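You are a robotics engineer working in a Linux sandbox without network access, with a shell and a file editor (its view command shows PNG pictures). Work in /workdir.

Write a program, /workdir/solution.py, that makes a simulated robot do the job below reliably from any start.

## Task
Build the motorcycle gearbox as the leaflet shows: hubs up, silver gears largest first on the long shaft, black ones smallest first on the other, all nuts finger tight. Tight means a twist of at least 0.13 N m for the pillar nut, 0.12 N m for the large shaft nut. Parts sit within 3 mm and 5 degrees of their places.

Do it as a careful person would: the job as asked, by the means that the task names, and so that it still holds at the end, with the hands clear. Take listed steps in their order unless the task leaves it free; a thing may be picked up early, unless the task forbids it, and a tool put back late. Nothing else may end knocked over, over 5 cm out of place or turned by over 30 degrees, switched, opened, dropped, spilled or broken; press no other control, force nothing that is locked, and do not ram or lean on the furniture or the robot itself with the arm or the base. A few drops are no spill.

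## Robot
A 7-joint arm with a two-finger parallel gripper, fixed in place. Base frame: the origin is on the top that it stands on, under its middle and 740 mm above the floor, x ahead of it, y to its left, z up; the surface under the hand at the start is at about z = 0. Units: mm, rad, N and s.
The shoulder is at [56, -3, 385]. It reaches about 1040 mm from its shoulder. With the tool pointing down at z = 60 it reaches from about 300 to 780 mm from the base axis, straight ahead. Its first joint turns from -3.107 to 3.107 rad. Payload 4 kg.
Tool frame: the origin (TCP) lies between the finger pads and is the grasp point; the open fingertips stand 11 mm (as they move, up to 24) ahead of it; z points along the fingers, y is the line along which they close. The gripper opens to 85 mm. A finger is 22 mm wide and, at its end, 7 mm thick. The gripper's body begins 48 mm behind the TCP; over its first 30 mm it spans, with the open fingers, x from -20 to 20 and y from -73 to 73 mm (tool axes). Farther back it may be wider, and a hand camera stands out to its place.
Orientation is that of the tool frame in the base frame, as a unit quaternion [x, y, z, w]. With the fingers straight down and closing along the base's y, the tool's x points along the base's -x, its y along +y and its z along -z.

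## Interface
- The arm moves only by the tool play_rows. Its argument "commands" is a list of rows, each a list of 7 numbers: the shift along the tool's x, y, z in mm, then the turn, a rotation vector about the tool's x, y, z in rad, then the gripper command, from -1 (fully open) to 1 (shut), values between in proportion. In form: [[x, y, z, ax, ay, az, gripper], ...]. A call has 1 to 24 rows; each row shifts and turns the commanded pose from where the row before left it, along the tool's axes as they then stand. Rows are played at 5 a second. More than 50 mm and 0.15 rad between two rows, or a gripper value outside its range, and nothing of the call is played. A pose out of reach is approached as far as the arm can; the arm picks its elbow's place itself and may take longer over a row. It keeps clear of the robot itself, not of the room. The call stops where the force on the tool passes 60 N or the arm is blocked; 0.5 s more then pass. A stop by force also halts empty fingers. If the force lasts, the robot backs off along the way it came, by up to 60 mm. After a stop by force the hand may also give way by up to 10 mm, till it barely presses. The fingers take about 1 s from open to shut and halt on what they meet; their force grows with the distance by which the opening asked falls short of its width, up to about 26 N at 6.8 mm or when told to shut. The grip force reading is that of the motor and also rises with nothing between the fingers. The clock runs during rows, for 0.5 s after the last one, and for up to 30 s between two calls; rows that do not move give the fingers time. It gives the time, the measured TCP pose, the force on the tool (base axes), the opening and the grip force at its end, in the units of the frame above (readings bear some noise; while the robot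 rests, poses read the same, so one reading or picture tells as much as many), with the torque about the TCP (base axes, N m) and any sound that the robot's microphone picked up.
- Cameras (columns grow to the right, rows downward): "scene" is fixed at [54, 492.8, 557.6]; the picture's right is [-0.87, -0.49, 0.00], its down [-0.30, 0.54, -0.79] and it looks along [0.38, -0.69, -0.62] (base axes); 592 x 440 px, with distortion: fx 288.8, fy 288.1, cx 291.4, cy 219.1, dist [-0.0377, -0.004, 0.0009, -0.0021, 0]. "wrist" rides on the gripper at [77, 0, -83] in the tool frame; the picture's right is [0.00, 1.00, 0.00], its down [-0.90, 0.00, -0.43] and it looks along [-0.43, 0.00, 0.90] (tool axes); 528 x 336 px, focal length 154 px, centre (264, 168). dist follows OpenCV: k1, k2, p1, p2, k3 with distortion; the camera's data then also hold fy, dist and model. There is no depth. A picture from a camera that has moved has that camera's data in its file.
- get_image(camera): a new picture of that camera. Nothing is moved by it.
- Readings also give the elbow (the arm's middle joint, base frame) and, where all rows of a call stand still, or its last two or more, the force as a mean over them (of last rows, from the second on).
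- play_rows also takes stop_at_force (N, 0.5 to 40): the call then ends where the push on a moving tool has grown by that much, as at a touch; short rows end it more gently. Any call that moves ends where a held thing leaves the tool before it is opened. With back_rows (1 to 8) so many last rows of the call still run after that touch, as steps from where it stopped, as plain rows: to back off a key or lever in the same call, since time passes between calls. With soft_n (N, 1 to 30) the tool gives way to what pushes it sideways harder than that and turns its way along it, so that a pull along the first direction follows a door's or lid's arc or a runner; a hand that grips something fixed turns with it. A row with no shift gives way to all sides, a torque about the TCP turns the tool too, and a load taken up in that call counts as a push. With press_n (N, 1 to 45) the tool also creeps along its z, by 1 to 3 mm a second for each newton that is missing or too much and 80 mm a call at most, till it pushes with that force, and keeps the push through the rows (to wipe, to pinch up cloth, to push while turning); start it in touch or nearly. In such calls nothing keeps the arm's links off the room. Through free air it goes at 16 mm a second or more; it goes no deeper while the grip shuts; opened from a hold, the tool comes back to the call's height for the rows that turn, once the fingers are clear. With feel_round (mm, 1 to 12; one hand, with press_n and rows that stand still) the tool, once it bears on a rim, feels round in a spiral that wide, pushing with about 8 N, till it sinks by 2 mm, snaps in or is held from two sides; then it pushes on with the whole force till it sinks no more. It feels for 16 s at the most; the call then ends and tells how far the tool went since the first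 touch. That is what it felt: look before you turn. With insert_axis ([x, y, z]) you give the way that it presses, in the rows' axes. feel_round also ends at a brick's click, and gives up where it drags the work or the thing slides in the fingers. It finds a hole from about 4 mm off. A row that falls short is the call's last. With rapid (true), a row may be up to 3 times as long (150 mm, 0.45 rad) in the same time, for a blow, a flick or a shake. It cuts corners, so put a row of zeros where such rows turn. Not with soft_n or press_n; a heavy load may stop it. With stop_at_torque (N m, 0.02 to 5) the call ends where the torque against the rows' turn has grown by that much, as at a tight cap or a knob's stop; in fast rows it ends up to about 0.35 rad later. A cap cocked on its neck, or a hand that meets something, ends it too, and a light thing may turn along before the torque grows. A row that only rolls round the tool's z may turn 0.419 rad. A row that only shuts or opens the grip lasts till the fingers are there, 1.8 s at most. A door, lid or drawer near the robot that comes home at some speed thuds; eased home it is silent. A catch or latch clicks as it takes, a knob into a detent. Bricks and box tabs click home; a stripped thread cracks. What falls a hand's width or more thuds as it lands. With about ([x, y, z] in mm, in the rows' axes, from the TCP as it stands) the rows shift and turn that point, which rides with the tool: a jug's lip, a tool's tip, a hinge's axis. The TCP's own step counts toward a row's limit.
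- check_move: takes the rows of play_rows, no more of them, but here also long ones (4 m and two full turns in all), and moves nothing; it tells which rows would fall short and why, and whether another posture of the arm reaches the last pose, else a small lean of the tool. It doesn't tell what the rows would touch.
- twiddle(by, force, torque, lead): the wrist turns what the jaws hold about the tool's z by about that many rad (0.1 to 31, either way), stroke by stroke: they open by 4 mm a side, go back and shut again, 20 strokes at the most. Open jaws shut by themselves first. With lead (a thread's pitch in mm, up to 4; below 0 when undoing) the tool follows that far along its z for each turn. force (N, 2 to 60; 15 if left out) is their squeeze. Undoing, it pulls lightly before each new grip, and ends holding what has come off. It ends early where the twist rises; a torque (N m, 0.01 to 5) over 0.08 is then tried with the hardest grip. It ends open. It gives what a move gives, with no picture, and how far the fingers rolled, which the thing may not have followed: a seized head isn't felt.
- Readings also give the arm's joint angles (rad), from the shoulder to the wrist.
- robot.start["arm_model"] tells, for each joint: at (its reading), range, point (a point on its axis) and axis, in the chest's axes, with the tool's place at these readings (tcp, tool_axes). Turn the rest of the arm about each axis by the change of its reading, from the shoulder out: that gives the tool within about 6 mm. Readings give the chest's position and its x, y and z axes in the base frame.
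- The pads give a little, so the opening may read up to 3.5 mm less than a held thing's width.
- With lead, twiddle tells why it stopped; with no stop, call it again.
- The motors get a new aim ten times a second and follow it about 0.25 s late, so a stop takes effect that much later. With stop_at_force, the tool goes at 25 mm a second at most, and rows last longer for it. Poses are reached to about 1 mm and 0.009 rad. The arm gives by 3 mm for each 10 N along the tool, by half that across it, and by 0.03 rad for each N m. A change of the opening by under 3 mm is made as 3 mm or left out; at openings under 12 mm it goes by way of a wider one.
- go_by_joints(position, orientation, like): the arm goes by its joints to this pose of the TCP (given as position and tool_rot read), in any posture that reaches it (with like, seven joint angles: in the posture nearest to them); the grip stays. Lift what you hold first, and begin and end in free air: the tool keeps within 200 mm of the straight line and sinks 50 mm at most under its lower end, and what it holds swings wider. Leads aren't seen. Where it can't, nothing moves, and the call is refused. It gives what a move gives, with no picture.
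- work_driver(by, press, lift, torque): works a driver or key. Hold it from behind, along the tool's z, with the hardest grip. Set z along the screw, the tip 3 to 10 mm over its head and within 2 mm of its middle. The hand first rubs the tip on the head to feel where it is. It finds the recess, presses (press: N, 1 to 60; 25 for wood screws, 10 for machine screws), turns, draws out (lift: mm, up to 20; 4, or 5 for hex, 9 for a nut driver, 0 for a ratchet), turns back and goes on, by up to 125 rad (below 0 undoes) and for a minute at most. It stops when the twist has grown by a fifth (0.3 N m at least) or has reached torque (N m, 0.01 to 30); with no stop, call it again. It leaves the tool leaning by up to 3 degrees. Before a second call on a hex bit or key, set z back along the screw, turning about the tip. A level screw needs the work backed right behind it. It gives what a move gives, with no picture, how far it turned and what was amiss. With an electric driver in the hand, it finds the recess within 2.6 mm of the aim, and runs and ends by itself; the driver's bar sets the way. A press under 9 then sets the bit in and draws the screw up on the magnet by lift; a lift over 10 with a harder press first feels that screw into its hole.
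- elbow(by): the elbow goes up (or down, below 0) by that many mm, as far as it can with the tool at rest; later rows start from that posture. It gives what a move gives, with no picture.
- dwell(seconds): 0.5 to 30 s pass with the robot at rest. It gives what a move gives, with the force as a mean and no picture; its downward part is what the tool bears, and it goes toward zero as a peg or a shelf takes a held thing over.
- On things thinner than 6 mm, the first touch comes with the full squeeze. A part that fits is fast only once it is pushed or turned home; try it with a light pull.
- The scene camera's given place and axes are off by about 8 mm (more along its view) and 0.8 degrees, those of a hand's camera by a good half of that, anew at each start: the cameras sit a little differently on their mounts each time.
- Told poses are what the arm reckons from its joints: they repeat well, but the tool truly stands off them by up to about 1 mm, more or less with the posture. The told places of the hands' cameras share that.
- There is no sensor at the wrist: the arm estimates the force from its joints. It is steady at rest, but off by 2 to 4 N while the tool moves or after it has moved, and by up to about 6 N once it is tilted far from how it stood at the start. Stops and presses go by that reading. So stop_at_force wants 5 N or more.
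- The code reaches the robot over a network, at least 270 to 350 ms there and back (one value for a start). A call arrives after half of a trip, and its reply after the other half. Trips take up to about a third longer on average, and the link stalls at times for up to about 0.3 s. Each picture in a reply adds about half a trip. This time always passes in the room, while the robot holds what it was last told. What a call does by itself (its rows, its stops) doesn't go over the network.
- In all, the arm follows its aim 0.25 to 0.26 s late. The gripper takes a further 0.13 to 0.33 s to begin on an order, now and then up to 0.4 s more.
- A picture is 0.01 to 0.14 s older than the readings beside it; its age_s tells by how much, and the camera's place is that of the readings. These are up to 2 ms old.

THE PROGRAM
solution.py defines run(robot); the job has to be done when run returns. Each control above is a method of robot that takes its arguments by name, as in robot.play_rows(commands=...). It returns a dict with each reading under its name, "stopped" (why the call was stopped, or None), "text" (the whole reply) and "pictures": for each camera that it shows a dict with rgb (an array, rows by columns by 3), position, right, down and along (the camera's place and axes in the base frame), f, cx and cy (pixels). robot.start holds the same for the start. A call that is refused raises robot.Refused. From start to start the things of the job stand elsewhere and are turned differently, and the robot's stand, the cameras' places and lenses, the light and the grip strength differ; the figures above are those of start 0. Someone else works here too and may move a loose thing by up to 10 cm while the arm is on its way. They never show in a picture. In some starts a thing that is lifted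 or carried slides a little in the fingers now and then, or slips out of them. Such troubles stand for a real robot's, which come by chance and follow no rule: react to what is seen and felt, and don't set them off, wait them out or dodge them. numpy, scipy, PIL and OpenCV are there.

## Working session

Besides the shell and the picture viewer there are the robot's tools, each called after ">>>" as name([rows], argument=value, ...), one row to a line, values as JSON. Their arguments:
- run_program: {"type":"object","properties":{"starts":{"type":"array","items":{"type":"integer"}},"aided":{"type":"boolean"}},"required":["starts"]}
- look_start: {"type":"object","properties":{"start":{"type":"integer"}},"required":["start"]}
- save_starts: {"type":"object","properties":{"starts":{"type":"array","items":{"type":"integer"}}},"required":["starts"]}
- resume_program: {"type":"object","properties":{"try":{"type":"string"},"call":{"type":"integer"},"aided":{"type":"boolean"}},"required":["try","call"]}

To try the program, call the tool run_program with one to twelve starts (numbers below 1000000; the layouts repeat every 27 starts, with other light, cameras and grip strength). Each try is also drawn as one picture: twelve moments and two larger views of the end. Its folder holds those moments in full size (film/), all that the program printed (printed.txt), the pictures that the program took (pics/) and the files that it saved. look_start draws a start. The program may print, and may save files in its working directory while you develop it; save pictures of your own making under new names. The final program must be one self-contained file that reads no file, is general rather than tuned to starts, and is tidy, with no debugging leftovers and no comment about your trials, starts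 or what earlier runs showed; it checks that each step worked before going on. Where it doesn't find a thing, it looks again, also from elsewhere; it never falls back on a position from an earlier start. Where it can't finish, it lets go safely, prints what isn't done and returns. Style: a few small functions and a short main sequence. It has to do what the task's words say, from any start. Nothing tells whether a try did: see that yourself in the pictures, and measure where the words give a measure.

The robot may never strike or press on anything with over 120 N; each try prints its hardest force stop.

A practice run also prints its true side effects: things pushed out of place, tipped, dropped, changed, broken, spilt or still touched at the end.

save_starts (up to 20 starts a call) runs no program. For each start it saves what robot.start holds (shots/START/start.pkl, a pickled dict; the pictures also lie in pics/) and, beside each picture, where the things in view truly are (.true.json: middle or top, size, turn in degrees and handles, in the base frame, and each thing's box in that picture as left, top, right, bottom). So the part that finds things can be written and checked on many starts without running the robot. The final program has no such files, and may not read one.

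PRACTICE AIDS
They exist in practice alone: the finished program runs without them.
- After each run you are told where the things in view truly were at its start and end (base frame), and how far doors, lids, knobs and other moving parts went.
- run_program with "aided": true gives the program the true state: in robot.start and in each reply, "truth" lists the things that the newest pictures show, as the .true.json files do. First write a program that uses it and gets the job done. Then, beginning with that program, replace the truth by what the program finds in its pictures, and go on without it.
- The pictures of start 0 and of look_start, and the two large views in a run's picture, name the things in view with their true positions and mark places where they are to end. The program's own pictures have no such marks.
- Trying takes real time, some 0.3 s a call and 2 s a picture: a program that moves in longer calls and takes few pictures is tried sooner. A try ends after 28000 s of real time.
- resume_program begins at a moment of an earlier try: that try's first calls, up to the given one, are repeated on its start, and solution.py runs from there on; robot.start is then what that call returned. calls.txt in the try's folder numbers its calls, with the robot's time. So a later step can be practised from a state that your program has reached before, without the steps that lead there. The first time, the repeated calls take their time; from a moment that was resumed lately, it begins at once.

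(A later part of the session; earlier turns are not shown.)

```bash
cd /workdir; for s in 297 298 282; do echo == $s; grep -E "TROUBLE|SABOT|DONE|turn_over|make_room|find|TIGHT|left the" runs/030_start$s/log.txt | cut -c1-100 | sed -n '1,44p'; done; head -12 runs/030_start282/log.txt | cut -c1-200
```

```text
== 297
 find -> <smallest black gear [549.2 -50.9   0. ] y74 s140 n15>
 SABOTAGE 1
  find -> <smallest black gear [641.1 -29.6   0. ] y49 s120 n17>
   TROUBLE the fingers missed the smallest black gear
  find -> <smallest black gear [641.9 -29.7   0. ] y-87 s174 n19>
   TROUBLE the fingers missed the smallest black gear
  find -> <smallest black gear [644.6 -31.9   0. ] y83 s226 n21>
  turn_over <smallest black gear [644.6 -31.9   0. ] y83 s226 n21> smallest black gear [1.2 1.1 1. ]
   make_room <smallest black gear [644.6 -31.9   0. ] y83 s226 n21> smallest black gear [call 105 t=
     TROUBLE the fingers missed the smallest black gear
  find -> <smallest black gear [644.1 -32.3   0. ] y75 s283 n23>
   TROUBLE the fingers missed the smallest black gear
  find -> <smallest black gear [634.  -41.4   0. ] y67 s334 n25>
   TROUBLE the fingers missed the smallest black gear
  find -> <smallest black gear [634.  -41.8   0. ] y80 s384 n27>
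  turn_over <smallest black gear [634.  -41.8   0. ] y80 s384 n27> smallest black gear [ 0.   0.1 -0
   make_room <smallest black gear [634.  -41.8   0. ] y80 s384 n27> smallest black gear [call 139 t=
    TROUBLE there is no room to fit the smallest black gear
  find -> <smallest black gear [ 378.4 -407.7    0. ] y-23 s26 n2>
   TROUBLE the smallest black gear is no longer where it was
  find -> <smallest black gear [ 466.3 -341.5    0. ] y-82 s148 n14>
   TROUBLE the fingers missed the smallest black gear
  find -> <smallest black gear [ 466.5 -341.6    0. ] y-64 s225 n16>
   TROUBLE the fingers missed the smallest black gear
  find -> <smallest black gear [ 465.6 -341.9    0. ] y-51 s300 n18>
  turn_over <smallest black gear [ 465.6 -341.9    0. ] y-51 s300 n18> smallest black gear [1.2 1.1 
   TROUBLE the smallest black gear does not lie upright
  find -> <smallest black gear [ 496.  -363.8    0. ] y-79 s54 n2>
 DONE smallest black gear@-21 []
 find -> <pillar nut [ 627.5 -443.7    0. ] y-66 s60 n9>
   . 231 0r  p=[ 612.4 -412.   205.5] F=[-1.4  0.6 -1.5] Mz=0.04 w=0.0 q3=-0.0 heard: thud stopped: 
   TROUBLE a move was cut short
 find -> <pillar nut [216.1 320.9   0. ] y-70 s48 n9>
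 SABOTAGE 2
  find -> <pillar nut [ 609.8 -410.3    0. ] y66 s28 n2>
 DONE pillar nut@70 []
== 298
 find -> <smallest black gear [ 360.2 -158.3    0. ] y-50 s80 n14>
 SABOTAGE 1
  find -> <smallest black gear [452.7 342.3   0. ] y32 s25 n2>
   TROUBLE the smallest black gear does not go on
  find -> <smallest black gear [453.4 341.6   0. ] y46 s26 n2>
   TROUBLE the fingers missed the smallest black gear
  find -> <smallest black gear [455.4 342.4   0. ] y41 s63 n4>
  turn_over <smallest black gear [455.4 342.4   0. ] y41 s63 n4> smallest black gear [1.2 1.1 1. ] [
    TROUBLE the fingers missed the smallest black gear
  find -> <smallest black gear [454.8 340.4   0. ] y58 s99 n6>
    . 127 0r  p=[467.7 258.4 135.6] F=[-0.8  0.6  0. ] Mz=-0.06 w=0.0 q3=-0.0 stopped: the held thin
    TROUBLE a move was cut short
  find -> <smallest black gear [387.  292.5   0. ] y-60 s54 n2>
 DONE smallest black gear@-21 []
 find -> <pillar nut [ 247.9 -232.2    0. ] y30 s91 n14>
 SABOTAGE 2
  find -> <pillar nut [796.2 177.7   0. ] y2 s50 n10>
 DONE pillar nut@70 []
== 282
    TROUBLE a move was cut short
    TROUBLE a move was cut short
    TROUBLE a move was cut short
    TROUBLE a move was cut short
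 find -> <smallest black gear [-73.6 341.8   0. ] y-77 s107 n16>
   TROUBLE a move was cut short
 find -> <smallest black gear [-73.5 342.    0. ] y15 s151 n17>
 SABOTAGE 1
  find -> <smallest black gear [578.3   2.5   0. ] y-15 s31 n2>
   TROUBLE the smallest black gear does not go on
  find -> <smallest black gear [575.8   1.9   0. ] y2 s25 n2>
   TROUBLE the fingers missed the smallest black gear
  find -> <smallest black gear [580.1   2.6   0. ] y1 s59 n4>
  turn_over <smallest black gear [580.1   2.6   0. ] y1 s59 n4> smallest black gear [1.2 1.1 1. ] [c
    TROUBLE the fingers missed the smallest black gear
  find -> <smallest black gear [586.3   4.9   0. ] y30 s92 n6>
   TROUBLE the smallest black gear does not go on
  find -> <smallest black gear [587.5   3.5   0. ] y43 s25 n2>
   TROUBLE the fingers missed the smallest black gear
  find -> <smallest black gear [601.3  18.1   0. ] y27 s37 n2>
   TROUBLE the fingers missed the smallest black gear
  find -> <smallest black gear [603.6  18.6   0. ] y49 s75 n4>
   TROUBLE the smallest black gear does not go on
  find -> <smallest black gear [605.8  18.2   0. ] y32 s26 n2>
  turn_over <smallest black gear [605.8  18.2   0. ] y32 s26 n2> smallest black gear [1.2 1.1 1. ] [
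    TROUBLE the fingers missed the smallest black gear
  find -> <smallest black gear [606.   17.7   0. ] y29 s61 n4>
   TROUBLE the fingers missed the smallest black gear
  find -> <smallest black gear [607.1  18.7   0. ] y24 s95 n6>
   TROUBLE the fingers missed the smallest black gear
  find -> <smallest black gear [606.7  18.6   0. ] y25 s129 n8>
  turn_over <smallest black gear [606.7  18.6   0. ] y25 s129 n8> smallest black gear [ 0.   0.1 -0.
   TROUBLE the smallest black gear does not lie upright
  find -> <smallest black gear [596.1  -1.9   0. ] y-85 s57 n2>
  turn_over <smallest black gear [596.1  -1.9   0. ] y-85 s57 n2> smallest black gear [1.2 1.1 1. ] 
   TROUBLE the smallest black gear does not lie upright
  find -> <smallest black gear [580.3  -7.5   0. ] y-26 s64 n2>
  turn_over <smallest black gear [580.3  -7.5   0. ] y-26 s64 n2> smallest black gear [ 0.   0.1 -0.
   TROUBLE the smallest black gear does not lie upright
  find -> <smallest black gear [579.2  -4.7   0. ] y1 s33 n2>
  turn_over <smallest black gear [579.2  -4.7   0. ] y1 s33 n2> smallest black gear [ 0.   0.1 -0.1 
   TROUBLE the smallest black gear does not lie upright
  find -> <smallest black gear [557.5  -6.8   0. ] y-76 s63 n2>
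 DONE smallest black gear@-21 []
 withdraw  [call 0 t=0 pic 0]
 prepare  [call 0 t=0 pic 0]
  . 1 1r  p=[ 92.9 450.7 395.5] F=[ 0.  -0.1  0. ] Mz=0.0 w=29.5 q3=-0.0 
  . 2 1r  p=[ 92.8 450.7 395.5] F=[ 0.  -0.2 -0.1] Mz=0.0 w=29.5 q3=-0.0 
  look_at [ 92. 448.   0.] 420 0.00 [call 3 t=3 pic 1]
   travel [125.7 378.7 337. ] h116l0 [call 3 t=3 pic 1]
    . 4 0r  p=[ 97.  444.  388.5] F=[ 0.5 -1.1  1.2] Mz=0.01 w=29.5 q3=-0.0 stopped: the arm was blocked (arm near the robot's body); the commanded pose is now the measured one q=[1.464, 0.347, -0.031
    . 5 9r  p=[ 97.6 442.3 387.2] F=[ 1.3 -1.2  0.8] Mz=0.04 w=29.5 q3=-0.0 stopped in row 2: the arm was blocked (arm near the robot's body); the commanded pose is now the measured one
    TROUBLE a move was cut short
 withdraw  [call 5 t=6 pic 1]
 prepare  [call 5 t=6 pic 1]
  . 6 1r  p=[ 97.4 442.4 387.4] F=[ 1.3 -1.2  0.7] Mz=0.04 w=29.5 q3=-0.0 
```

```bash
cd /workdir; ls; ls src tmp | head -100; wc -l src/*; cat tmp/build.sh; cat src/a_arm.py src/b_view.py
```

```text
__pycache__
pics
runs
shots
solution.py
src
start0
tmp
src:
a_arm.py
b_view.py
c_parts.py
d_space.py
e_worker.py
f_job.py

tmp:
a.png
b.png
build.sh
cal.py
cal13.npy
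cal2.py
cal3.py
cal4.py
cal67.npy
cal94.npy
ch1.py
ch2.py
ch3.py
ch4.py
ch5.py
ch6.py
col.py
collect.py
core.py
crop.py
d1.py
d10.py
d11.py
d12.py
d13.py
d14.py
d15.py
d16.py
d2.py
d3.py
d4.py
d5.py
d6.py
d7.py
d8.py
d9.py
dbg.py
dense.py
ds.py
e1.py
e10.py
e11.py
e12.py
e13.py
e14.py
e2.py
e3.py
e4.py
e4b.py
e5.py
e6.py
e7.py
e8.py
e9.py
ed.py
exp9.py
geo.py
k13.npy
k67.npy
k94.npy
kin.py
lay.py
lib0.py
m.png
m0.png
m18.png
m9.png
meas.py
mont.py
nuts.py
o1.py
o1.txt
o2.py
o2.txt
o3.py
offs.py
p28.py
p29.py
p30.py
p31.py
rows.pkl
rp.py
short.py
show.py
slips.py
sol_collect.py
src_022
src_025
src_027
stalls.py
t1.py
  174 src/a_arm.py
   53 src/b_view.py
  287 src/c_parts.py
  138 src/d_space.py
  168 src/e_worker.py
  389 src/f_job.py
 1209 total
#!/bin/bash
cd /workdir; cat src/[a-f]_*.py > tmp/core.py
if [ "$1" = final ]; then cp tmp/core.py solution.py; else cat tmp/core.py tmp/dbg.py $1 > solution.py; fi
python -m py_compile solution.py && wc -l solution.py
from collections import namedtuple
from contextlib import suppress
from itertools import product

import cv2
import numpy as np
from scipy import ndimage
from scipy.optimize import least_squares, linear_sum_assignment
from scipy.spatial.transform import Rotation

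UP = np.array([0., 0., 1.])


class Trouble(Exception):
    """A setback that is worth another try."""


class Stuck(Exception):
    """The job can't go on."""


# ---------------------------------------------------------------- the arm

SHOULDER = np.array([60., 0., 385.])
UPPER_ARM, FOREARM, HAND = 420.8, 314.4, 309.6
SPAN = (248., 728.)         # usable distances from shoulder to wrist
JOINT_LIMITS = np.array([3., 2., 1., 2.6, 2.8, 1.95, 2.9])
TIP = 24.                   # nearly shut fingertips stand this far ahead of the TCP
CAMERA = np.array([77., 0., -83.])


def turn(axes, *angles):
    """Rotation matrices from intrinsic Euler angles, which may be arrays."""
    angles = np.stack(np.broadcast_arrays(*angles), -1)
    matrices = Rotation.from_euler(axes, angles.reshape(-1, len(axes))).as_matrix()
    return matrices.reshape(angles.shape[:-1] + (3, 3))


def level(heading):
    return np.stack([np.cos(heading), np.sin(heading), np.zeros_like(heading)], -1)


def tool_axes(heading, lean):
    """The tool pointing down with its camera toward `heading`, and leaning that way by `lean`."""
    return turn('ZXY', heading, np.pi, lean)


def apart(a, b):
    """Distance on the level."""
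    return np.linalg.norm(a[..., :2] - b[..., :2], axis=-1)


def azimuth(point):
    return np.arctan2(point[..., 1] - SHOULDER[1], point[..., 0] - SHOULDER[0])


def between(a, b):
    """The angle between two headings."""
    return abs((a - b + np.pi) % (2 * np.pi) - np.pi)


def posture(p, R):
    """Elbow-up joint angles for tool poses, and the reach to spare (mm, below 0: none)."""
    wrist = p - HAND * R[..., 2] - SHOULDER
    span = np.linalg.norm(wrist, axis=-1)
    bend = np.arccos((np.clip(span, *SPAN) ** 2 - UPPER_ARM ** 2 - FOREARM ** 2) / (2 * UPPER_ARM * FOREARM))
    swing = azimuth(wrist + SHOULDER)
    pitch = np.arccos(wrist[..., 2] / span) - np.arctan2(FOREARM * np.sin(bend), UPPER_ARM + FOREARM * np.cos(bend))
    M = turn('ZY', swing, pitch + bend).swapaxes(-1, -2) @ R * [-1, -1, 1]
    side = np.where(M[..., 0, 2] < 0, -1, 1)
    q5 = -np.arctan2(side * M[..., 1, 2], side * M[..., 0, 2])
    q6 = side * np.arccos(np.clip(M[..., 2, 2], -1, 1))
    q7 = -np.arctan2(side * M[..., 2, 1], -side * M[..., 2, 0])
    spare = np.min([span - SPAN[0], SPAN[1] - span, 100 * (1.95 - abs(q6)), 100 * (2.9 - abs(q7))], 0)
    return np.stack([swing, pitch, 0 * swing, bend, q5, q6, q7], -1), spare


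def wrist_like(q, other):
    """Of the two ways in which the wrist gives the same pose, the one nearer to other joint angles."""
    flipped = q * [1, 1, 1, 1, 1, -1, 1] - np.pi * np.sign(q) * [0, 0, 0, 0, 1, 0, 1]
    return min(q, flipped, key=lambda way: abs(way - other).sum())


def pose_at(q):
    """Tool position, tool axes and elbow for joint angles."""
    upper = turn('ZYZ', q[..., 0], q[..., 1], -q[..., 2])
    fore = upper @ turn('YZ', q[..., 3], -q[..., 4])
    R = fore @ turn('YZ', q[..., 5], np.pi - q[..., 6])
    elbow = SHOULDER + UPPER_ARM * upper[..., 2]
    return elbow + FOREARM * fore[..., 2] + HAND * R[..., 2], R, elbow


class Arm:
    """The robot's controls in the base frame. Keeps the commanded pose (p, R), which rows start from."""

    def __init__(self, robot):
        self.robot, self.now, self.opening = robot, robot.start, 85.
        self.p, self.R = self.measured()

    def measured(self):
        return np.array(self.now['position']), Rotation.from_quat(self.now['tool_rot']).as_matrix()

    def joints(self):
        return np.array(self.now['joint angles'])

    def width(self):
        return self.now['gripper_width']

    def arrived(self, p, R):
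        """Note where a call meant to end; False if it ended elsewhere."""
        at, axes = self.measured()
        miss = max(np.linalg.norm(at - p), 30 * np.linalg.norm(axes - R))
        there = miss < 8 and not self.now['stopped'] and 'out of reach' not in self.now['text']
        self.p, self.R = (p, R) if there else (at, axes)
        return there or (miss < 5 and not self.now['stopped'])

    def play(self, rows, **options):
        self.now = self.robot.play_rows(commands=[[*map(float, row), 1 - self.opening / 42.5] for row in rows], **options)

    def follow(self, poses, **options):
        """Move through the poses in rows; False if the arm fell short."""
        rows, ends, p, R = [], [], self.p, self.R
        for goal, axes in poses:
            spin = Rotation.from_matrix(R.T @ axes).as_rotvec()
            count = int(max(np.linalg.norm(goal - p) / 45, np.linalg.norm(spin) / .145)) + 1
            for end in np.linspace(p, goal, count + 1)[1:]:
                rows.append([*R.T @ (end - p), *spin / count])
                p, R = end, R @ Rotation.from_rotvec(spin / count).as_matrix()
                ends.append((p, R))
        for first in range(0, len(rows), 24):
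            self.play(rows[first:first + 24], **options)
            if not self.arrived(*ends[first:first + 24][-1]):
                return False
        return True

    def line(self, goal, **options):
        return self.follow([(goal, self.R)], **options)

    def twist(self, centre, angle, **options):
        """Turn about the upright through `centre`; the angle really made."""
        p, R = self.p, self.R
        turns = turn('Z', np.linspace(0, angle, int(abs(angle) / .14) + 2)[1:])
        self.follow([(centre + Z @ (p - centre), Z @ R) for Z in turns], **options)
        return angle / 2 + Rotation.from_matrix(self.R @ (turn('Z', angle / 2) @ R).T).as_rotvec()[2]

    def feel(self, reach, force):
        """Press down lightly and feel round for the hole."""
        self.play(np.zeros((2, 6)), press_n=force, feel_round=reach, insert_axis=(-self.R[2]).tolist())
        self.p, self.R = self.measured()

    def jaws(self, opening):
        self.opening = min(float(opening), 85.)
        self.follow([(self.p, self.R)])

    def by_joints(self, q):
        p, R, _ = pose_at(q)
        self.now = self.robot.go_by_joints(position=p.tolist(), like=q.tolist(),
                                           orientation=Rotation.from_matrix(R).as_quat().tolist())
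        return self.arrived(p, R)

    def swing(self, q):
        """Go to these joint angles in nearly straight stretches, so that the robot takes no way of its own;
        by rows where its own body keeps it from going by its joints. False if the arm fell short."""
        way = pose_at(np.linspace(self.joints(), q, 9))[0]
        bow = np.linalg.norm((way - np.linspace(way[0], way[-1], 9)) * [1, 1, 4], axis=1).max()
        with suppress(self.robot.Refused):
            there = all(map(self.by_joints, np.linspace(self.joints(), q, int(np.sqrt(bow / 100)) + 2)[1:]))
            if there or "robot's body" not in self.now['text']:
                return there
        p, R, _ = pose_at(np.linspace(wrist_like(posture(self.p, self.R)[0], self.joints()), q, 400))
        turns = Rotation.from_matrix(R[:-1].swapaxes(1, 2) @ R[1:]).magnitude()
        rows = np.maximum(np.linalg.norm(np.diff(p, axis=0), axis=1) / 40, turns / .12).cumsum()
        return self.follow((p[i], R[i]) for i in np.r_[np.searchsorted(rows, np.arange(1, rows[-1])), -1])


# ---------------------------------------------------------------- pictures

class View:
    """A picture of the hand camera, sorted into bench and things.
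    `mount` corrects the camera's place by a shift (mm) and a turn (mrad) in its own axes."""

    def __init__(self, picture, mount):
        self.f = picture['f']
        self.K = np.array([[self.f, 0, picture['cx'] - .5], [0, self.f, picture['cy'] - .5], [0, 0, 1]])
        axes = np.array([picture['right'], picture['down'], picture['along']]).T
        self.origin = picture['position'] + axes @ mount[:3]
        self.axes = axes @ Rotation.from_rotvec(mount[3:] / 1000).as_matrix()
        self.rgb = picture['rgb'].astype('f4')
        log = np.log(cv2.GaussianBlur(self.rgb, (0, 0), .7) + 4)
        tint = log[..., 1:2] - log[..., ::2]
        green = np.median(tint[(tint > .05).all(-1)], 0)
        for _ in range(3):
            green = np.median(tint[np.linalg.norm(tint - green, axis=-1) < .1], 0)
        self.tint, self.light = tint - green, np.log(self.rgb.mean(-1) + 4)
        self.bench = np.linalg.norm(self.tint, axis=-1) < .11
        for _ in range(2):
            weight = self.bench.astype('f4') + 1e-4
            self.tone = self.light - cv2.GaussianBlur(self.light * weight, (0, 0), 12) / cv2.GaussianBlur(weight, (0, 0), 12)
            self.bench &= self.tone > -.5
        self.red = (self.tint[..., 0] < -.45) & (self.tint[..., 1] < 0)
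        self.blue = (self.tint[..., 0] > .1) & (self.tint[..., 1] < -.3)
        self.wood = ndimage.binary_opening((self.tint[..., 0] < -.42) & (self.tint[..., 1] > .12), np.ones((7, 7)))
        rows, columns = np.indices(self.bench.shape)
        self.fingers = (rows > 178) & (abs(columns - self.K[0, 2]) < rows - 125)

    def project(self, points):
        pixels = (points - self.origin) @ self.axes @ self.K.T
        return pixels[..., :2] / pixels[..., 2:]

    def sample(self, image, points):
        pixels = self.project(points)
        return ndimage.map_coordinates(image, [pixels[..., 1], pixels[..., 0]], order=int(image.dtype != bool))

    def ground(self, pixels, z=0.):
        """Where the rays through these pixels meet the level z."""
        rays = (pixels - self.K[:2, 2]) / self.K.diagonal()[:2] @ self.axes[:, :2].T + self.axes[:, 2]
        return self.origin + rays * (z - self.origin[2]) / np.minimum(rays[..., 2:], -1e-3)

    def flatten(self, image, z, corner, cell, shape):
        """The image as it falls on the level z; rows run along x, columns along y."""
        grid = np.c_[[0, cell, 0], [cell, 0, 0], np.r_[corner, z] - self.origin]
        return cv2.warpPerspective(image, self.K @ self.axes.T @ grid, shape[::-1],
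                                   flags=cv2.INTER_LINEAR | cv2.WARP_INVERSE_MAP)

    def within(self, reach):
        """The pixels that meet the bench's level this near to the camera."""
        return np.linalg.norm(self.ground(np.dstack(np.indices(self.bench.shape)[::-1])) - self.origin, axis=-1) < reach
```

```bash
cd /workdir; cat src/c_parts.py src/d_space.py
```

```text
# ---------------------------------------------------------------- the parts

def circle(count):
    return level(np.linspace(0, 2 * np.pi, count, endpoint=False))


def stack(*discs):
    return [(0, 0, z, radius) for z, radius in discs]


class Kind:
    """A part. Its shape is the hull of level discs (x, y, z, radius). It is gripped across `width` by jaws
    opened `play` wider, with the fingertips no lower than `floor` and `beyond` its middle."""

    def __init__(self, name, discs, colour, width, floor, teeth=0, beyond=0, play=12):
        self.name, self.discs, self.colour, self.teeth = name, np.array(discs, float), colour, teeth
        self.width, self.gape, self.floor, self.beyond = width, width + play, floor, beyond
        self.radius = np.max(np.hypot(*self.discs[:, :2].T) + self.discs[:, 3])
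        self.height = self.discs[:, 2].max()
        points = self.discs[:, None, :3] + self.discs[:, None, 3:] * np.vstack([COMPASS, COMPASS[::2] / 2])
        self.points = points.reshape(-1, 3)[np.unique(points.reshape(-1, 3) // 4, axis=0, return_index=True)[1]]

    def balls(self, foot, yaw):
        return np.c_[foot + self.points @ turn('Z', yaw).T, np.full(len(self.points), .5)]

    def upturned(self):
        """The same part lying on its hub, to be gripped by the rim."""
        discs = self.discs * [1, 1, -1, 1] + [0, 0, self.height, 0]
        return Kind(self.name, discs.clip(0, [0, 0, self.height, 99]), self.colour, 2 * self.radius, 2.5, beyond=6)

    def tumbled(self):
        """The same part lying any way, to be gripped wherever the jaws meet it."""
        return Kind(self.name, self.discs, self.colour, 10, 3, play=np.clip(2 * self.radius + 8, 35, 75))


def gear(name, teeth, colour, shadow):
    hub = min(13, teeth - 3)
    return Kind(name, stack((-shadow, teeth + 1), (10, teeth + 1), (18, hub)), colour, 2 * hub, 10.8, teeth)


COMPASS = circle(24)
# Colours: brightness, green over red, green over blue, all set against the bench; then the edge's blur (px).
SILVER, STEEL, BLACK = (.68, -.2, -.14, -.1), (.15, -.21, -.14, .1), (-.58, -.19, -.12, -.45)
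BRASS, RED, BLUE, POLISHED = (.38, -.34, .25, 1.2), (.47, -.48, -.09, .3), (.3, .22, -.62, .5), (.9, -.19, -.14, -.6)
SILVER_GEARS = [gear(f'{size} silver gear', teeth, SILVER, -1)
                for size, teeth in (('largest', 30), ('large', 26), ('small', 22), ('smallest', 18))]
BLACK_GEARS = [gear(f'{size} black gear', teeth, BLACK, teeth / 8)
               for size, teeth in (('smallest', 12), ('small', 16), ('large', 20), ('largest', 24))]
SPROCKET = Kind('front sprocket', stack((0, 29.5), (4.5, 29.5), (16, 13)), STEEL, 26, 9, 14)
BEARING = Kind('shaft bearing', stack((3.5, 16), (9, 16)), RED, 32, 2)
PILLAR_NUT = Kind('pillar nut', stack((-2, 10), (11, 9)), BRASS, 17, 3)
SHAFT_NUT = Kind('large shaft nut', stack((-2.5, 13), (11, 12)), BLACK, 22, 3)
BRIDGE = Kind('bearing bridge', [(x, 0, z, np.interp(abs(x), [21, 70], [22.5, 14])) for x in range(-70, 71, 7) for z in (0, 12)],
              BLUE, 45, 2.5)
SLEEVE = Kind('pillar sleeve', stack(*((z, 9.5) for z in np.linspace(0, 76, 9))), POLISHED, 19, 52)
LYING = Kind('pillar sleeve', [(x, 9.5 * y, 9.5 + 9.5 * z, 0) for x in np.linspace(-38, 38, 9) for y, z, _ in circle(12)],
             POLISHED, 19, 2, beyond=-12)
ENDWAYS = Kind('pillar sleeve', LYING.discs, POLISHED, 76, 7)     # a lying sleeve, gripped by its ends
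ASKEW = Kind('bearing bridge', BRIDGE.discs, BLUE, 45, 2.5, play=35)     # the bridge, gripped at a slant
ROUND = [*SILVER_GEARS, *BLACK_GEARS, SPROCKET, BEARING, PILLAR_NUT, SHAFT_NUT]


def fit_outline(view, pixels, free, kind):
    """Lay a kind's shape over the free sides of a patch: its foot, its yaw, and how far size and shape are off (px)."""
    support = (view.ground(cv2.convexHull(pixels)[:, 0]) @ COMPASS.T).max(0)
    foot, yaw = 2 * support @ COMPASS / len(COMPASS), np.angle(support @ (COMPASS @ [1, 1j, 0]) ** 2) / 2
    scale = view.origin[2] / (view.origin[2] - kind.discs[:, 2:3])
    for _ in range(4):
        arms = kind.discs[:, :2] @ level(yaw + np.array([0, np.pi / 2]))
        reach = (view.origin + (foot + arms - view.origin) * scale) @ COMPASS.T + kind.discs[:, 3:] * scale
        outer, misses = reach.argmax(0), support - reach.max(0)
        slopes = scale[outer] * np.c_[COMPASS[:, :2], np.cross(arms[outer], COMPASS)[:, 2], np.ones(len(COMPASS))]
        step = np.linalg.lstsq(slopes[free], misses[free], rcond=None)[0]
        foot, yaw = foot + [*step[:2], 0], yaw + step[2]
    pixel = np.linalg.norm(foot - view.origin) / view.f
    return foot, yaw, step[3] / pixel, np.std((misses - slopes @ step)[free]) / pixel


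def toothing(view, foot, kind):
    """How plainly the rim shows just this kind's number of teeth."""
    rim = foot + 7 * UP + np.array([(kind.radius - inset) * circle(128) for inset in (0, 1, 2)])
    power = abs(np.fft.rfft(view.sample(view.light, rim).mean(0))) ** 2
    return np.clip(np.sqrt(power[kind.teeth] / (np.delete(power, kind.teeth)[8:33].mean() + 1e-6)) - 2, 0, 4)


def guess_patch(view, pixels, free, kinds, slack=1):
    """What a patch could be, by colour, size, shape and teeth: {kind: (score, foot, yaw)}."""
    tone, tint = view.tone[pixels[:, 1], pixels[:, 0]], view.tint[pixels[:, 1], pixels[:, 0]]
    colour = np.array([np.percentile(tone, 85), max(np.percentile(tint[:, 0], 10), -.5), np.median(tint[:, 1])])
    guesses = {}
    for kind in kinds:
        score = 14 - np.sum(((colour - kind.colour[:3]) / [.27, .08, .08] / slack) ** 2)
        if score > 0:
            foot, yaw, size, shape = fit_outline(view, pixels, free, kind)
            score -= (((size - kind.colour[3]) / .55) ** 2 + (shape / .5) ** 2) / slack ** 2
        if score > 0:
            guesses[kind] = free.mean() * (score + (2 * toothing(view, foot, kind) if kind.teeth else 0)), foot, yaw
    return guesses


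def patches(view, mask, kinds, slack):
    """Guesses for each patch of the mask that is wholly in view."""
    inside = ndimage.binary_erosion(view.within(750))
    labels, _ = ndimage.label(mask, np.ones((3, 3)))
    for label, box in enumerate(ndimage.find_objects(labels), 1):
        pixels = np.argwhere(labels[box] == label) + [box[0].start, box[1].start]
        if len(pixels) > 15 and inside[tuple(pixels.T)].all():
            yield guess_patch(view, pixels[:, ::-1].astype('i4'), np.ones(len(COMPASS), bool), kinds, slack)


def bulges(view, mask):
    """Guesses for each round stretch of the mask that touches something else."""
    cell, corner = 1.5, view.origin[:2] - 300
    gaps, _ = ndimage.label(view.flatten((~mask).astype('u1'), 6, corner, cell, (400, 400)))
    depth = cell * ndimage.distance_transform_edt((gaps == 0) | (np.bincount(gaps.ravel())[gaps] < 200))
    pixels = np.argwhere(mask)[:, ::-1].astype('i4')
    points = view.ground(pixels, 6)
    for peak in np.argwhere((depth == ndimage.maximum_filter(depth, 9)) & (depth > 8) & (depth < 36)):
        middle, bound = np.r_[corner + cell * peak, 6], 1.2 * depth[tuple(peak)]
        ring = middle + (bound + 4) * COMPASS
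        free = ndimage.minimum_filter(view.sample(view.bench, ring), 3, mode='wrap')
        if .5 <= free.mean() < 1 and view.sample(~view.fingers, ring).all():
            yield guess_patch(view, pixels[apart(points, middle) < bound + 2], free,
                              [kind for kind in ROUND if kind.radius < bound])


def outlined_parts(view):
    plain = ~view.bench & ~ndimage.binary_dilation(ndimage.binary_opening(view.blue) | view.wood, iterations=2)
    bright = ndimage.binary_opening(plain & (view.tone > .1) & (view.tint[..., 0] > -.33) & (view.tint[..., 1] < 0))
    return [*patches(view, plain, ROUND, 1), *bulges(view, plain & (view.tone < .1)), *bulges(view, plain),
            *patches(view, view.blue, [BRIDGE], 2), *patches(view, bright, [LYING], 2)]


def standing_sleeves(view):
    """A standing sleeve mirrors the bench: all that shows is the ring of its top, round a dark bore."""
    cell = max(view.origin[2] - SLEEVE.height, 150) / 280
    corner = view.origin[:2] - 250 * cell
    clear = ndimage.binary_erosion(view.within(600) & ~view.fingers, iterations=6).astype('u1')
    light, clear = (view.flatten(image, SLEEVE.height, corner, cell, (501, 501)) for image in (view.light, clear))
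    light, bore = (cv2.GaussianBlur(light, (0, 0), blur / cell) for blur in (.8, 1.7))
    ring, outside = (np.array([cv2.warpAffine(light, np.c_[np.eye(2), way[:2] * radius / cell], light.shape)
                               for way in circle(12)]) for radius in (7.7, 12.5))
    rim = (ring - outside).mean(0)
    match = np.minimum(np.sort(ring, 0)[1] - bore, 3 * rim) * clear
    window = np.argwhere(np.ones((2 * int(3 / cell) + 1,) * 2)) - int(3 / cell)
    for peak in np.argwhere((match > .3) & (match == ndimage.maximum_filter(match, int(20 / cell)))):
        near = np.clip(peak + window, 0, 500)
        weights = np.maximum(rim[tuple(near.T)] - .8 * rim[tuple(near.T)].max(), 0)
        foot = np.r_[corner + cell * weights @ near / weights.sum(), 0]
        green = view.sample(view.bench, foot + SLEEVE.height * UP + 16 * COMPASS).mean()
        yield {SLEEVE: (min(15 * match[tuple(peak)], 12) * np.clip(2 * green - .4, .1, 1), foot, 0.)}


Sighting = namedtuple('Sighting', 'origin axes guesses')


class Spot:
    """A place on the bench where something has been seen, and what it may be."""

    def __init__(self, family):
        self.family, self.scores, self.sightings = family, {}, []
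        self.kind = self.foot = self.yaw = None

    def add(self, view, guesses):
        trust = .1 if SLEEVE in guesses and not self.sightings else 1
        self.sightings.append(Sighting(view.origin, view.axes, guesses))
        for kind, (score, foot, _) in guesses.items():
            nearness = 300 / max(np.linalg.norm(foot - view.origin), 200)
            self.scores[kind] = self.scores.get(kind, 0) + trust * score * nearness ** 2
        self.settle(max(self.scores, key=self.scores.get))

    def settle(self, kind):
        """Take it for this kind, and place it by the latest sighting from close above, else by the best."""
        origins, feet, yaws = map(np.array, zip(*((origin, *guesses[kind][1:])
                                                  for origin, _, guesses in self.sightings[::-1] if kind in guesses)))
        best = (np.maximum(origins[:, 2], 290) + 3 * np.maximum(apart(feet, origins) - .7 * origins[:, 2], 0)).argmin()
        if kind is SLEEVE:  # it may stand on something flat
            rays = feet + kind.height * UP - origins
            tries = [feet + rays * rise / rays[:, 2:] for rise in (0, 6, 12)]
            feet = min(tries, key=lambda hits: abs(hits - np.median(hits, 0)).mean() + hits[0, 2] / 50)
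        self.kind, self.foot, self.yaw = kind, feet[best], yaws[best]

    def score(self):
        return self.scores[self.kind]

    def balls(self):
        return self.kind.balls(self.foot, self.yaw)

    def seen_in(self, view):
        return self.sightings[-1].origin is view.origin

    def doubt(self, factor):
        self.scores = {kind: factor * score for kind, score in self.scores.items()}

    def check(self, view):
        """Doubt the spot if a picture that should show it doesn't; False if it shows bare bench there."""
        probes = self.foot + self.kind.height * UP + np.vstack([r * circle(8) for r in np.linspace(3, .8 * self.kind.radius, 4)])
        ray = probes.mean(0) - view.origin
        if self.seen_in(view) or ray @ view.axes[:, 2] < 50 or np.linalg.norm(ray) > 600:
            return True
        if view.sample(~view.fingers, probes).all() and ray[2] < -.8 * max(np.linalg.norm(ray), 120):
            self.doubt(1 - .3 * min(300 / np.linalg.norm(ray), 1) ** 2)
        return not view.sample(view.bench, probes).all()


def track(spots, view):
    """The spots, brought up to date with a picture."""
    found = filter(None, (*outlined_parts(view), *standing_sleeves(view)))
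    for guesses in sorted(found, key=lambda guesses: -max(guess[0] for guess in guesses.values())):
        kind = max(guesses, key=lambda kind: guesses[kind][0])
        family, foot = ROUND if kind in ROUND else kind, guesses[kind][1]
        same = [spot for spot in spots if spot.family is family and apart(spot.foot, foot) < 15]
        behind = view.ground(view.project(foot + kind.height * UP), 14)
        rival = max((spot.score() for spot in spots if spot.family is ROUND and apart(spot.foot, behind) < 12), default=0)
        if kind in (SLEEVE, LYING) and rival > max([8, *map(Spot.score, same)]):
            continue
        if not any(spot.seen_in(view) for spot in same) and not (kind is LYING and view.sample(view.fingers, foot[None])):
            spots = [spot for spot in spots if spot not in same] + [max(same, key=Spot.score, default=Spot(family))]
            spots[-1].add(view, guesses)
    return [spot for spot in spots if spot.check(view)]


def identify(spots, wanted):
    """Share the spots out among the wanted kinds; None where no spot fits."""
    forms = [[LYING if kind is SLEEVE and spot.family is LYING else kind for spot in spots] for kind in wanted]
    scores = np.array([[spot.scores.get(form, 0) for form, spot in zip(row, spots)] + [3.5] * len(wanted) for row in forms])
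    found = [None] * len(wanted)
    for row, column in zip(*linear_sum_assignment(np.log(scores + 1), maximize=True)) if wanted else ():
        if column < len(spots):
            found[row] = spots[column]
            found[row].settle(forms[row][column])
    return found


def mount_error(spots):
    """The further correction of the hand camera's mount that makes all sightings of each part agree best."""
    sightings = [(index, origin, axes, (guesses[spot.kind][1] + 6 * UP - origin) @ axes) for index, spot in enumerate(spots)
                 for origin, axes, guesses in spot.sightings if spot.kind in guesses and spot.kind in ROUND]
    if not sightings:
        raise Trouble('no parts are in sight')
    part, origins, axes, rays = map(np.array, zip(*sightings))
    weights = 1 / (.3 + (np.linalg.norm(rays, axis=1, keepdims=True) / 400) ** 2)
    share = np.equal.outer(part, part) * weights.T ** 2

    def misses(error):
        starts = origins + axes @ error[:3]
        ways = np.einsum('nij,nj->ni', axes, Rotation.from_rotvec(error[3:] / 1000).apply(rays))
        hits = (starts + ways * (6 - starts[:, 2:]) / ways[:, 2:])[:, :2]
        return np.r_[(weights * (hits - share @ hits / share.sum(1, keepdims=True))).ravel(), error / 10]
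    return least_squares(misses, np.zeros(6), loss='soft_l1', f_scale=.7).x


def locate_base(views, rough):
    """The middle of the red plate and the heading from there to the long shaft; None if it isn't there."""
    corner, red, bench = rough[:2] - 200, 1e-6, 1e-6
    for view in views:
        weight = (300 / np.linalg.norm(view.origin - rough)) ** 4 * view.within(650)
        reds, greens = ([view.flatten((mask * weight).astype('f4'), z, corner, 1, (400, 400)) for z in (0, 6)]
                        for mask in (view.red, view.bench))
        red, bench = red + np.minimum(*reds), bench + np.maximum(*greens)
    edges = np.r_[np.linspace(-110, 110, 45) + 55j, 117 + 1j * np.linspace(-50, 50, 21)]
    outward = np.where(edges.real < 117, 1j, 1)
    edges, outward = np.r_[edges, -edges], np.r_[outward, -outward]

    def best_match(angle):
        """How well an outline at this angle can have bench outside and red inside (up to 2), and the pose."""
        kernel = np.zeros((281, 281))
        for side in 1, -1:
            places = (edges + 3 * side * outward) * np.exp(1j * angle) + 140.5 + 140.5j
            kernel[places.real.astype(int), places.imag.astype(int)] = side / len(edges)
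        match = cv2.filter2D((bench - red) / (bench + red + .05), -1, kernel, borderType=cv2.BORDER_CONSTANT)
        return match.max(), *np.unravel_index(match.argmax(), match.shape), angle

    def read(image, pose, offsets):
        places = pose[0] + 1j * pose[1] + offsets * np.exp(1j * pose[2])
        return ndimage.map_coordinates(image, [places.real, places.imag], order=1)

    match, *pose = max(map(best_match, np.radians(range(0, 180, 2))))
    share = ndimage.gaussian_filter(bench / (red + bench), 1.5)
    fit = least_squares(lambda pose: read(share, pose, edges + pose[3] * outward) - .5, [*pose, 1],
                        x_scale=[1, 1, .01, 1], loss='soft_l1', f_scale=.1)
    if match < 1.3 or np.median(abs(fit.fun)) > .2 or abs(fit.x[3]) > 3:
        return None
    flanks = (np.arange(25, 55) + np.array([[44j], [-44j]])).ravel()  # the casting is wider by the long shaft
    return np.r_[corner + fit.x[:2], 0], fit.x[2] + np.pi * (read(red, fit.x, flanks).sum() > read(red, fit.x, -flanks).sum())

# ---------------------------------------------------------------- keeping clear

def tip_ahead(opening):
    return np.interp(opening, [26, 45, 62, 85], [TIP, 21.8, 18.3, 11])


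def hand_boxes(shut, wide):
    """The hand, with the jaws anywhere between two openings, as rounded boxes (low, high, radius; mirrored in y)."""
    tip, inner, outer = tip_ahead(shut), shut / 2, wide / 2
    return [((-11, inner, tip - 38), (11, outer + 7, tip), 0),
            ((-16, inner + 2, -80), (16, min(outer + 29, 71), tip - 40), 3),
            ((-18, -40, -80), (18, 40, -50), 2),
            ((-14, -14, -325), (14, 14, -105), 32),
            ((-57, -20, -120), (-33, 20, -80), 4),
            ((66, -15, -115), (100, 15, -80), 6),
            ((35, -46, -162), (80, 46, -140), 6)]


def clearance(balls, boxes, p, R, elbow):
    """For each pose, the least gap from the hand and forearm to the bench and the balls (x, y, z, radius)."""
    spread = np.linalg.norm(p - p.mean(0), axis=1).max()
    balls = balls[np.linalg.norm(balls[:, :3] - p.mean(0), axis=1) < spread + 500]
    gaps = []
    for p, R, elbow in zip(p, R, elbow):
        local = (balls[:, :3] - p) @ R
        wrist, fore = np.array([0, 0, -HAND]), (elbow - p) @ R + [0, 0, HAND]
        along = np.clip((local - wrist) @ fore / FOREARM ** 2, 0, 1)
        beside = np.linalg.norm(local - wrist - along[:, None] * fore, axis=1) - balls[:, 3] - 55
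        gap = np.min(beside[balls[:, 2] < 300], initial=99)
        local[:, 1] = abs(local[:, 1])
        near = (abs(local[:, 0]) < 170) & (local[:, 1] < 130) & (local[:, 2] < 130)
        local, radii = local[near], balls[near, 3]
        for index, (low, high, radius) in enumerate(boxes):
            outside = np.maximum(low - local, local - high)
            distance = np.linalg.norm(np.maximum(outside, 0), axis=1) + np.minimum(outside.max(1), 0)
            gap = np.min(distance - radii - radius, initial=gap)
            if index:
                gap = min(gap, p[2] + np.minimum(R[2] * low, R[2] * high).sum() - radius)
        gaps.append(gap)
    return np.array(gaps)


def column(x, y, low, top, radius):
    """An upright post as a row of balls."""
    return [(x, y, z, radius) for z in np.linspace(low, top - .7 * radius, int(1.5 * (top - low) / radius))]


def slab(low, high, top, radius):
    """A level plate between two corners as a layer of balls."""
    xs, ys = (np.linspace(a + radius, b - radius, int((b - a) / (radius + 3))) for a, b in zip(low, high))
    return [(x, y, top - radius, radius) for x in xs for y in ys]


PLATE = np.array([[-87, -130], [122, 215]])     # the corners of the raised plate that bears the arm
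STAND = np.array(column(-55, 165, 100, 1000, 35) + column(60, 0, 100, 440, 55) + slab(PLATE[0] - 8, PLATE[1] + 8, 108, 10)
                 + [(x, y, 30, 30) for x, y, _ in 95 * COMPASS])


class Space:
    """The room over the bench: a cell counts as solid until the bench has been seen through it."""
    CELL, CORNER, SHAPE = 8., np.array([-700., -1000.]), (226, 251)
    LEVELS = np.arange(4., 280., CELL)

    def __init__(self):
        self.solid = np.ones((len(self.LEVELS), *self.SHAPE), bool)
        self.places = self.CORNER + self.CELL * np.dstack(np.indices(self.SHAPE))
        self.green, self.red, self.inland = np.zeros((3, *self.SHAPE))
        self.covered = np.zeros(self.SHAPE)     # in how many near looks since the bench last showed there
        self.seen_from = np.full(self.SHAPE, np.inf)
        self.walls = np.zeros((0, 3))

    def carve(self, view):
        def flat(mask, z=0.):
            return view.flatten(mask.astype('u1'), z, self.CORNER, self.CELL, self.SHAPE) > 0
        seen, away = flat(view.within(800) & ~view.fingers), apart(self.places, view.origin)
        self.green += seen * np.where(flat(view.bench), 1, -1) / (away + 100)
        self.red += seen * np.where(flat(view.red), 1, -1) / (away + 100)
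        self.seen_from[seen] = np.minimum(self.seen_from, away)[seen]
        through = ndimage.binary_erosion(view.bench & view.within(900), np.ones((5, 5)))
        self.covered = (self.covered + (seen & (away < 300) & ~flat(view.bench, 6))) * ~flat(through, 6)
        for solid, z in zip(self.solid, self.LEVELS[self.LEVELS < view.origin[2] - 30]):
            solid &= ~flat(through, z)
        self.outline(np.argwhere(ndimage.binary_opening(self.green > 0, iterations=4)))

    def outline(self, cells):
        """How far each place lies inside the bench's outline; a wall may stand at each edge far from the robot."""
        if len(cells):
            hull = cv2.convexHull(cells.astype('i4'))[:, 0]
            inside = cv2.fillConvexPoly(np.zeros(self.SHAPE, 'u1'), hull[:, ::-1].copy(), 1)
            self.inland = self.CELL * ndimage.distance_transform_edt(inside)
            outward = (np.roll(hull, -1, 0) - hull)[:, ::-1] * [1, -1]
            outward = outward / np.linalg.norm(outward, axis=1, keepdims=True)
            reach = np.sum(outward * (self.CORNER + self.CELL * hull - SHOULDER[:2]), 1)
            self.walls = np.c_[outward, reach][reach > 430]

    def wall_gaps(self, p, R):
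        points = np.array([p, p + R @ CAMERA, p - HAND * R[..., 2]])[..., :2] - SHOULDER[:2]
        return np.min(np.min(self.walls[:, 2] - points @ self.walls[:, :2].T, -1, initial=999) - [[55], [35], [55]], 0)

    def under(self, balls, margin=15):
        """The places under and just round these balls."""
        mask = np.zeros(self.SHAPE, 'u1')
        for row, place, size in np.unique(np.round(np.c_[balls[:, :2] - self.CORNER, balls[:, 3] + margin] / self.CELL), axis=0):
            cv2.circle(mask, (int(place), int(row)), int(size), 1, -1)
        return mask > 0

    def clutter(self, known):
        """The surface of whatever else stands on the bench, overhanging by 45 degrees at most, as balls."""
        solid = self.solid & ~self.under(known)
        solid[0] &= self.inland > 40
        solid &= self.inland > 0
        for below, layer in zip(solid, solid[1:]):
            layer &= ndimage.maximum_filter(below, 3)
        height, row, place = np.nonzero(solid & ~ndimage.binary_erosion(solid))
        return np.c_[self.places[row, place], self.LEVELS[height], np.full(len(height), 3.)]

    def newcomer(self, known, looks):
        """The middle of the largest unknown small thing that so many looks have shown on once bare bench, or None."""
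        bare = ~self.solid[self.LEVELS < 120].any(0) & (self.inland > 20)
        labels, count = ndimage.label(bare & (self.covered >= looks) & ~self.under(known, 3))
        things = [self.places[labels == label] for label in range(1, count + 1)]
        things = [cells for cells in things if 2 < len(cells) < 70]
        return np.r_[max(things, key=len).mean(0), 0] if things else None

    def next_look(self, near, height, allowed):
        """The middle of a stretch of bench not yet seen well from this height, or None."""
        away = apart(self.places, SHOULDER)
        unseen = (self.inland > 60) & (self.seen_from > height / 2) & (away > 130) & (away < 1000)
        allowed = allowed & (self.inland > 120) & (away > 260) & (away < 900) & (abs(azimuth(self.places)) < 2.1)
        gain = ndimage.gaussian_filter(unseen * 1., height / 38) * allowed
        return self.best(gain / (400 + apart(self.places, near))) if gain.max() > .12 else None

    def reddest(self):
        return self.best(ndimage.gaussian_filter(1. * (self.red > 0) * (self.inland > 60), 13))

    def best(self, worth):
        return np.r_[self.places.reshape(-1, 2)[worth.argmax()], 0]
```

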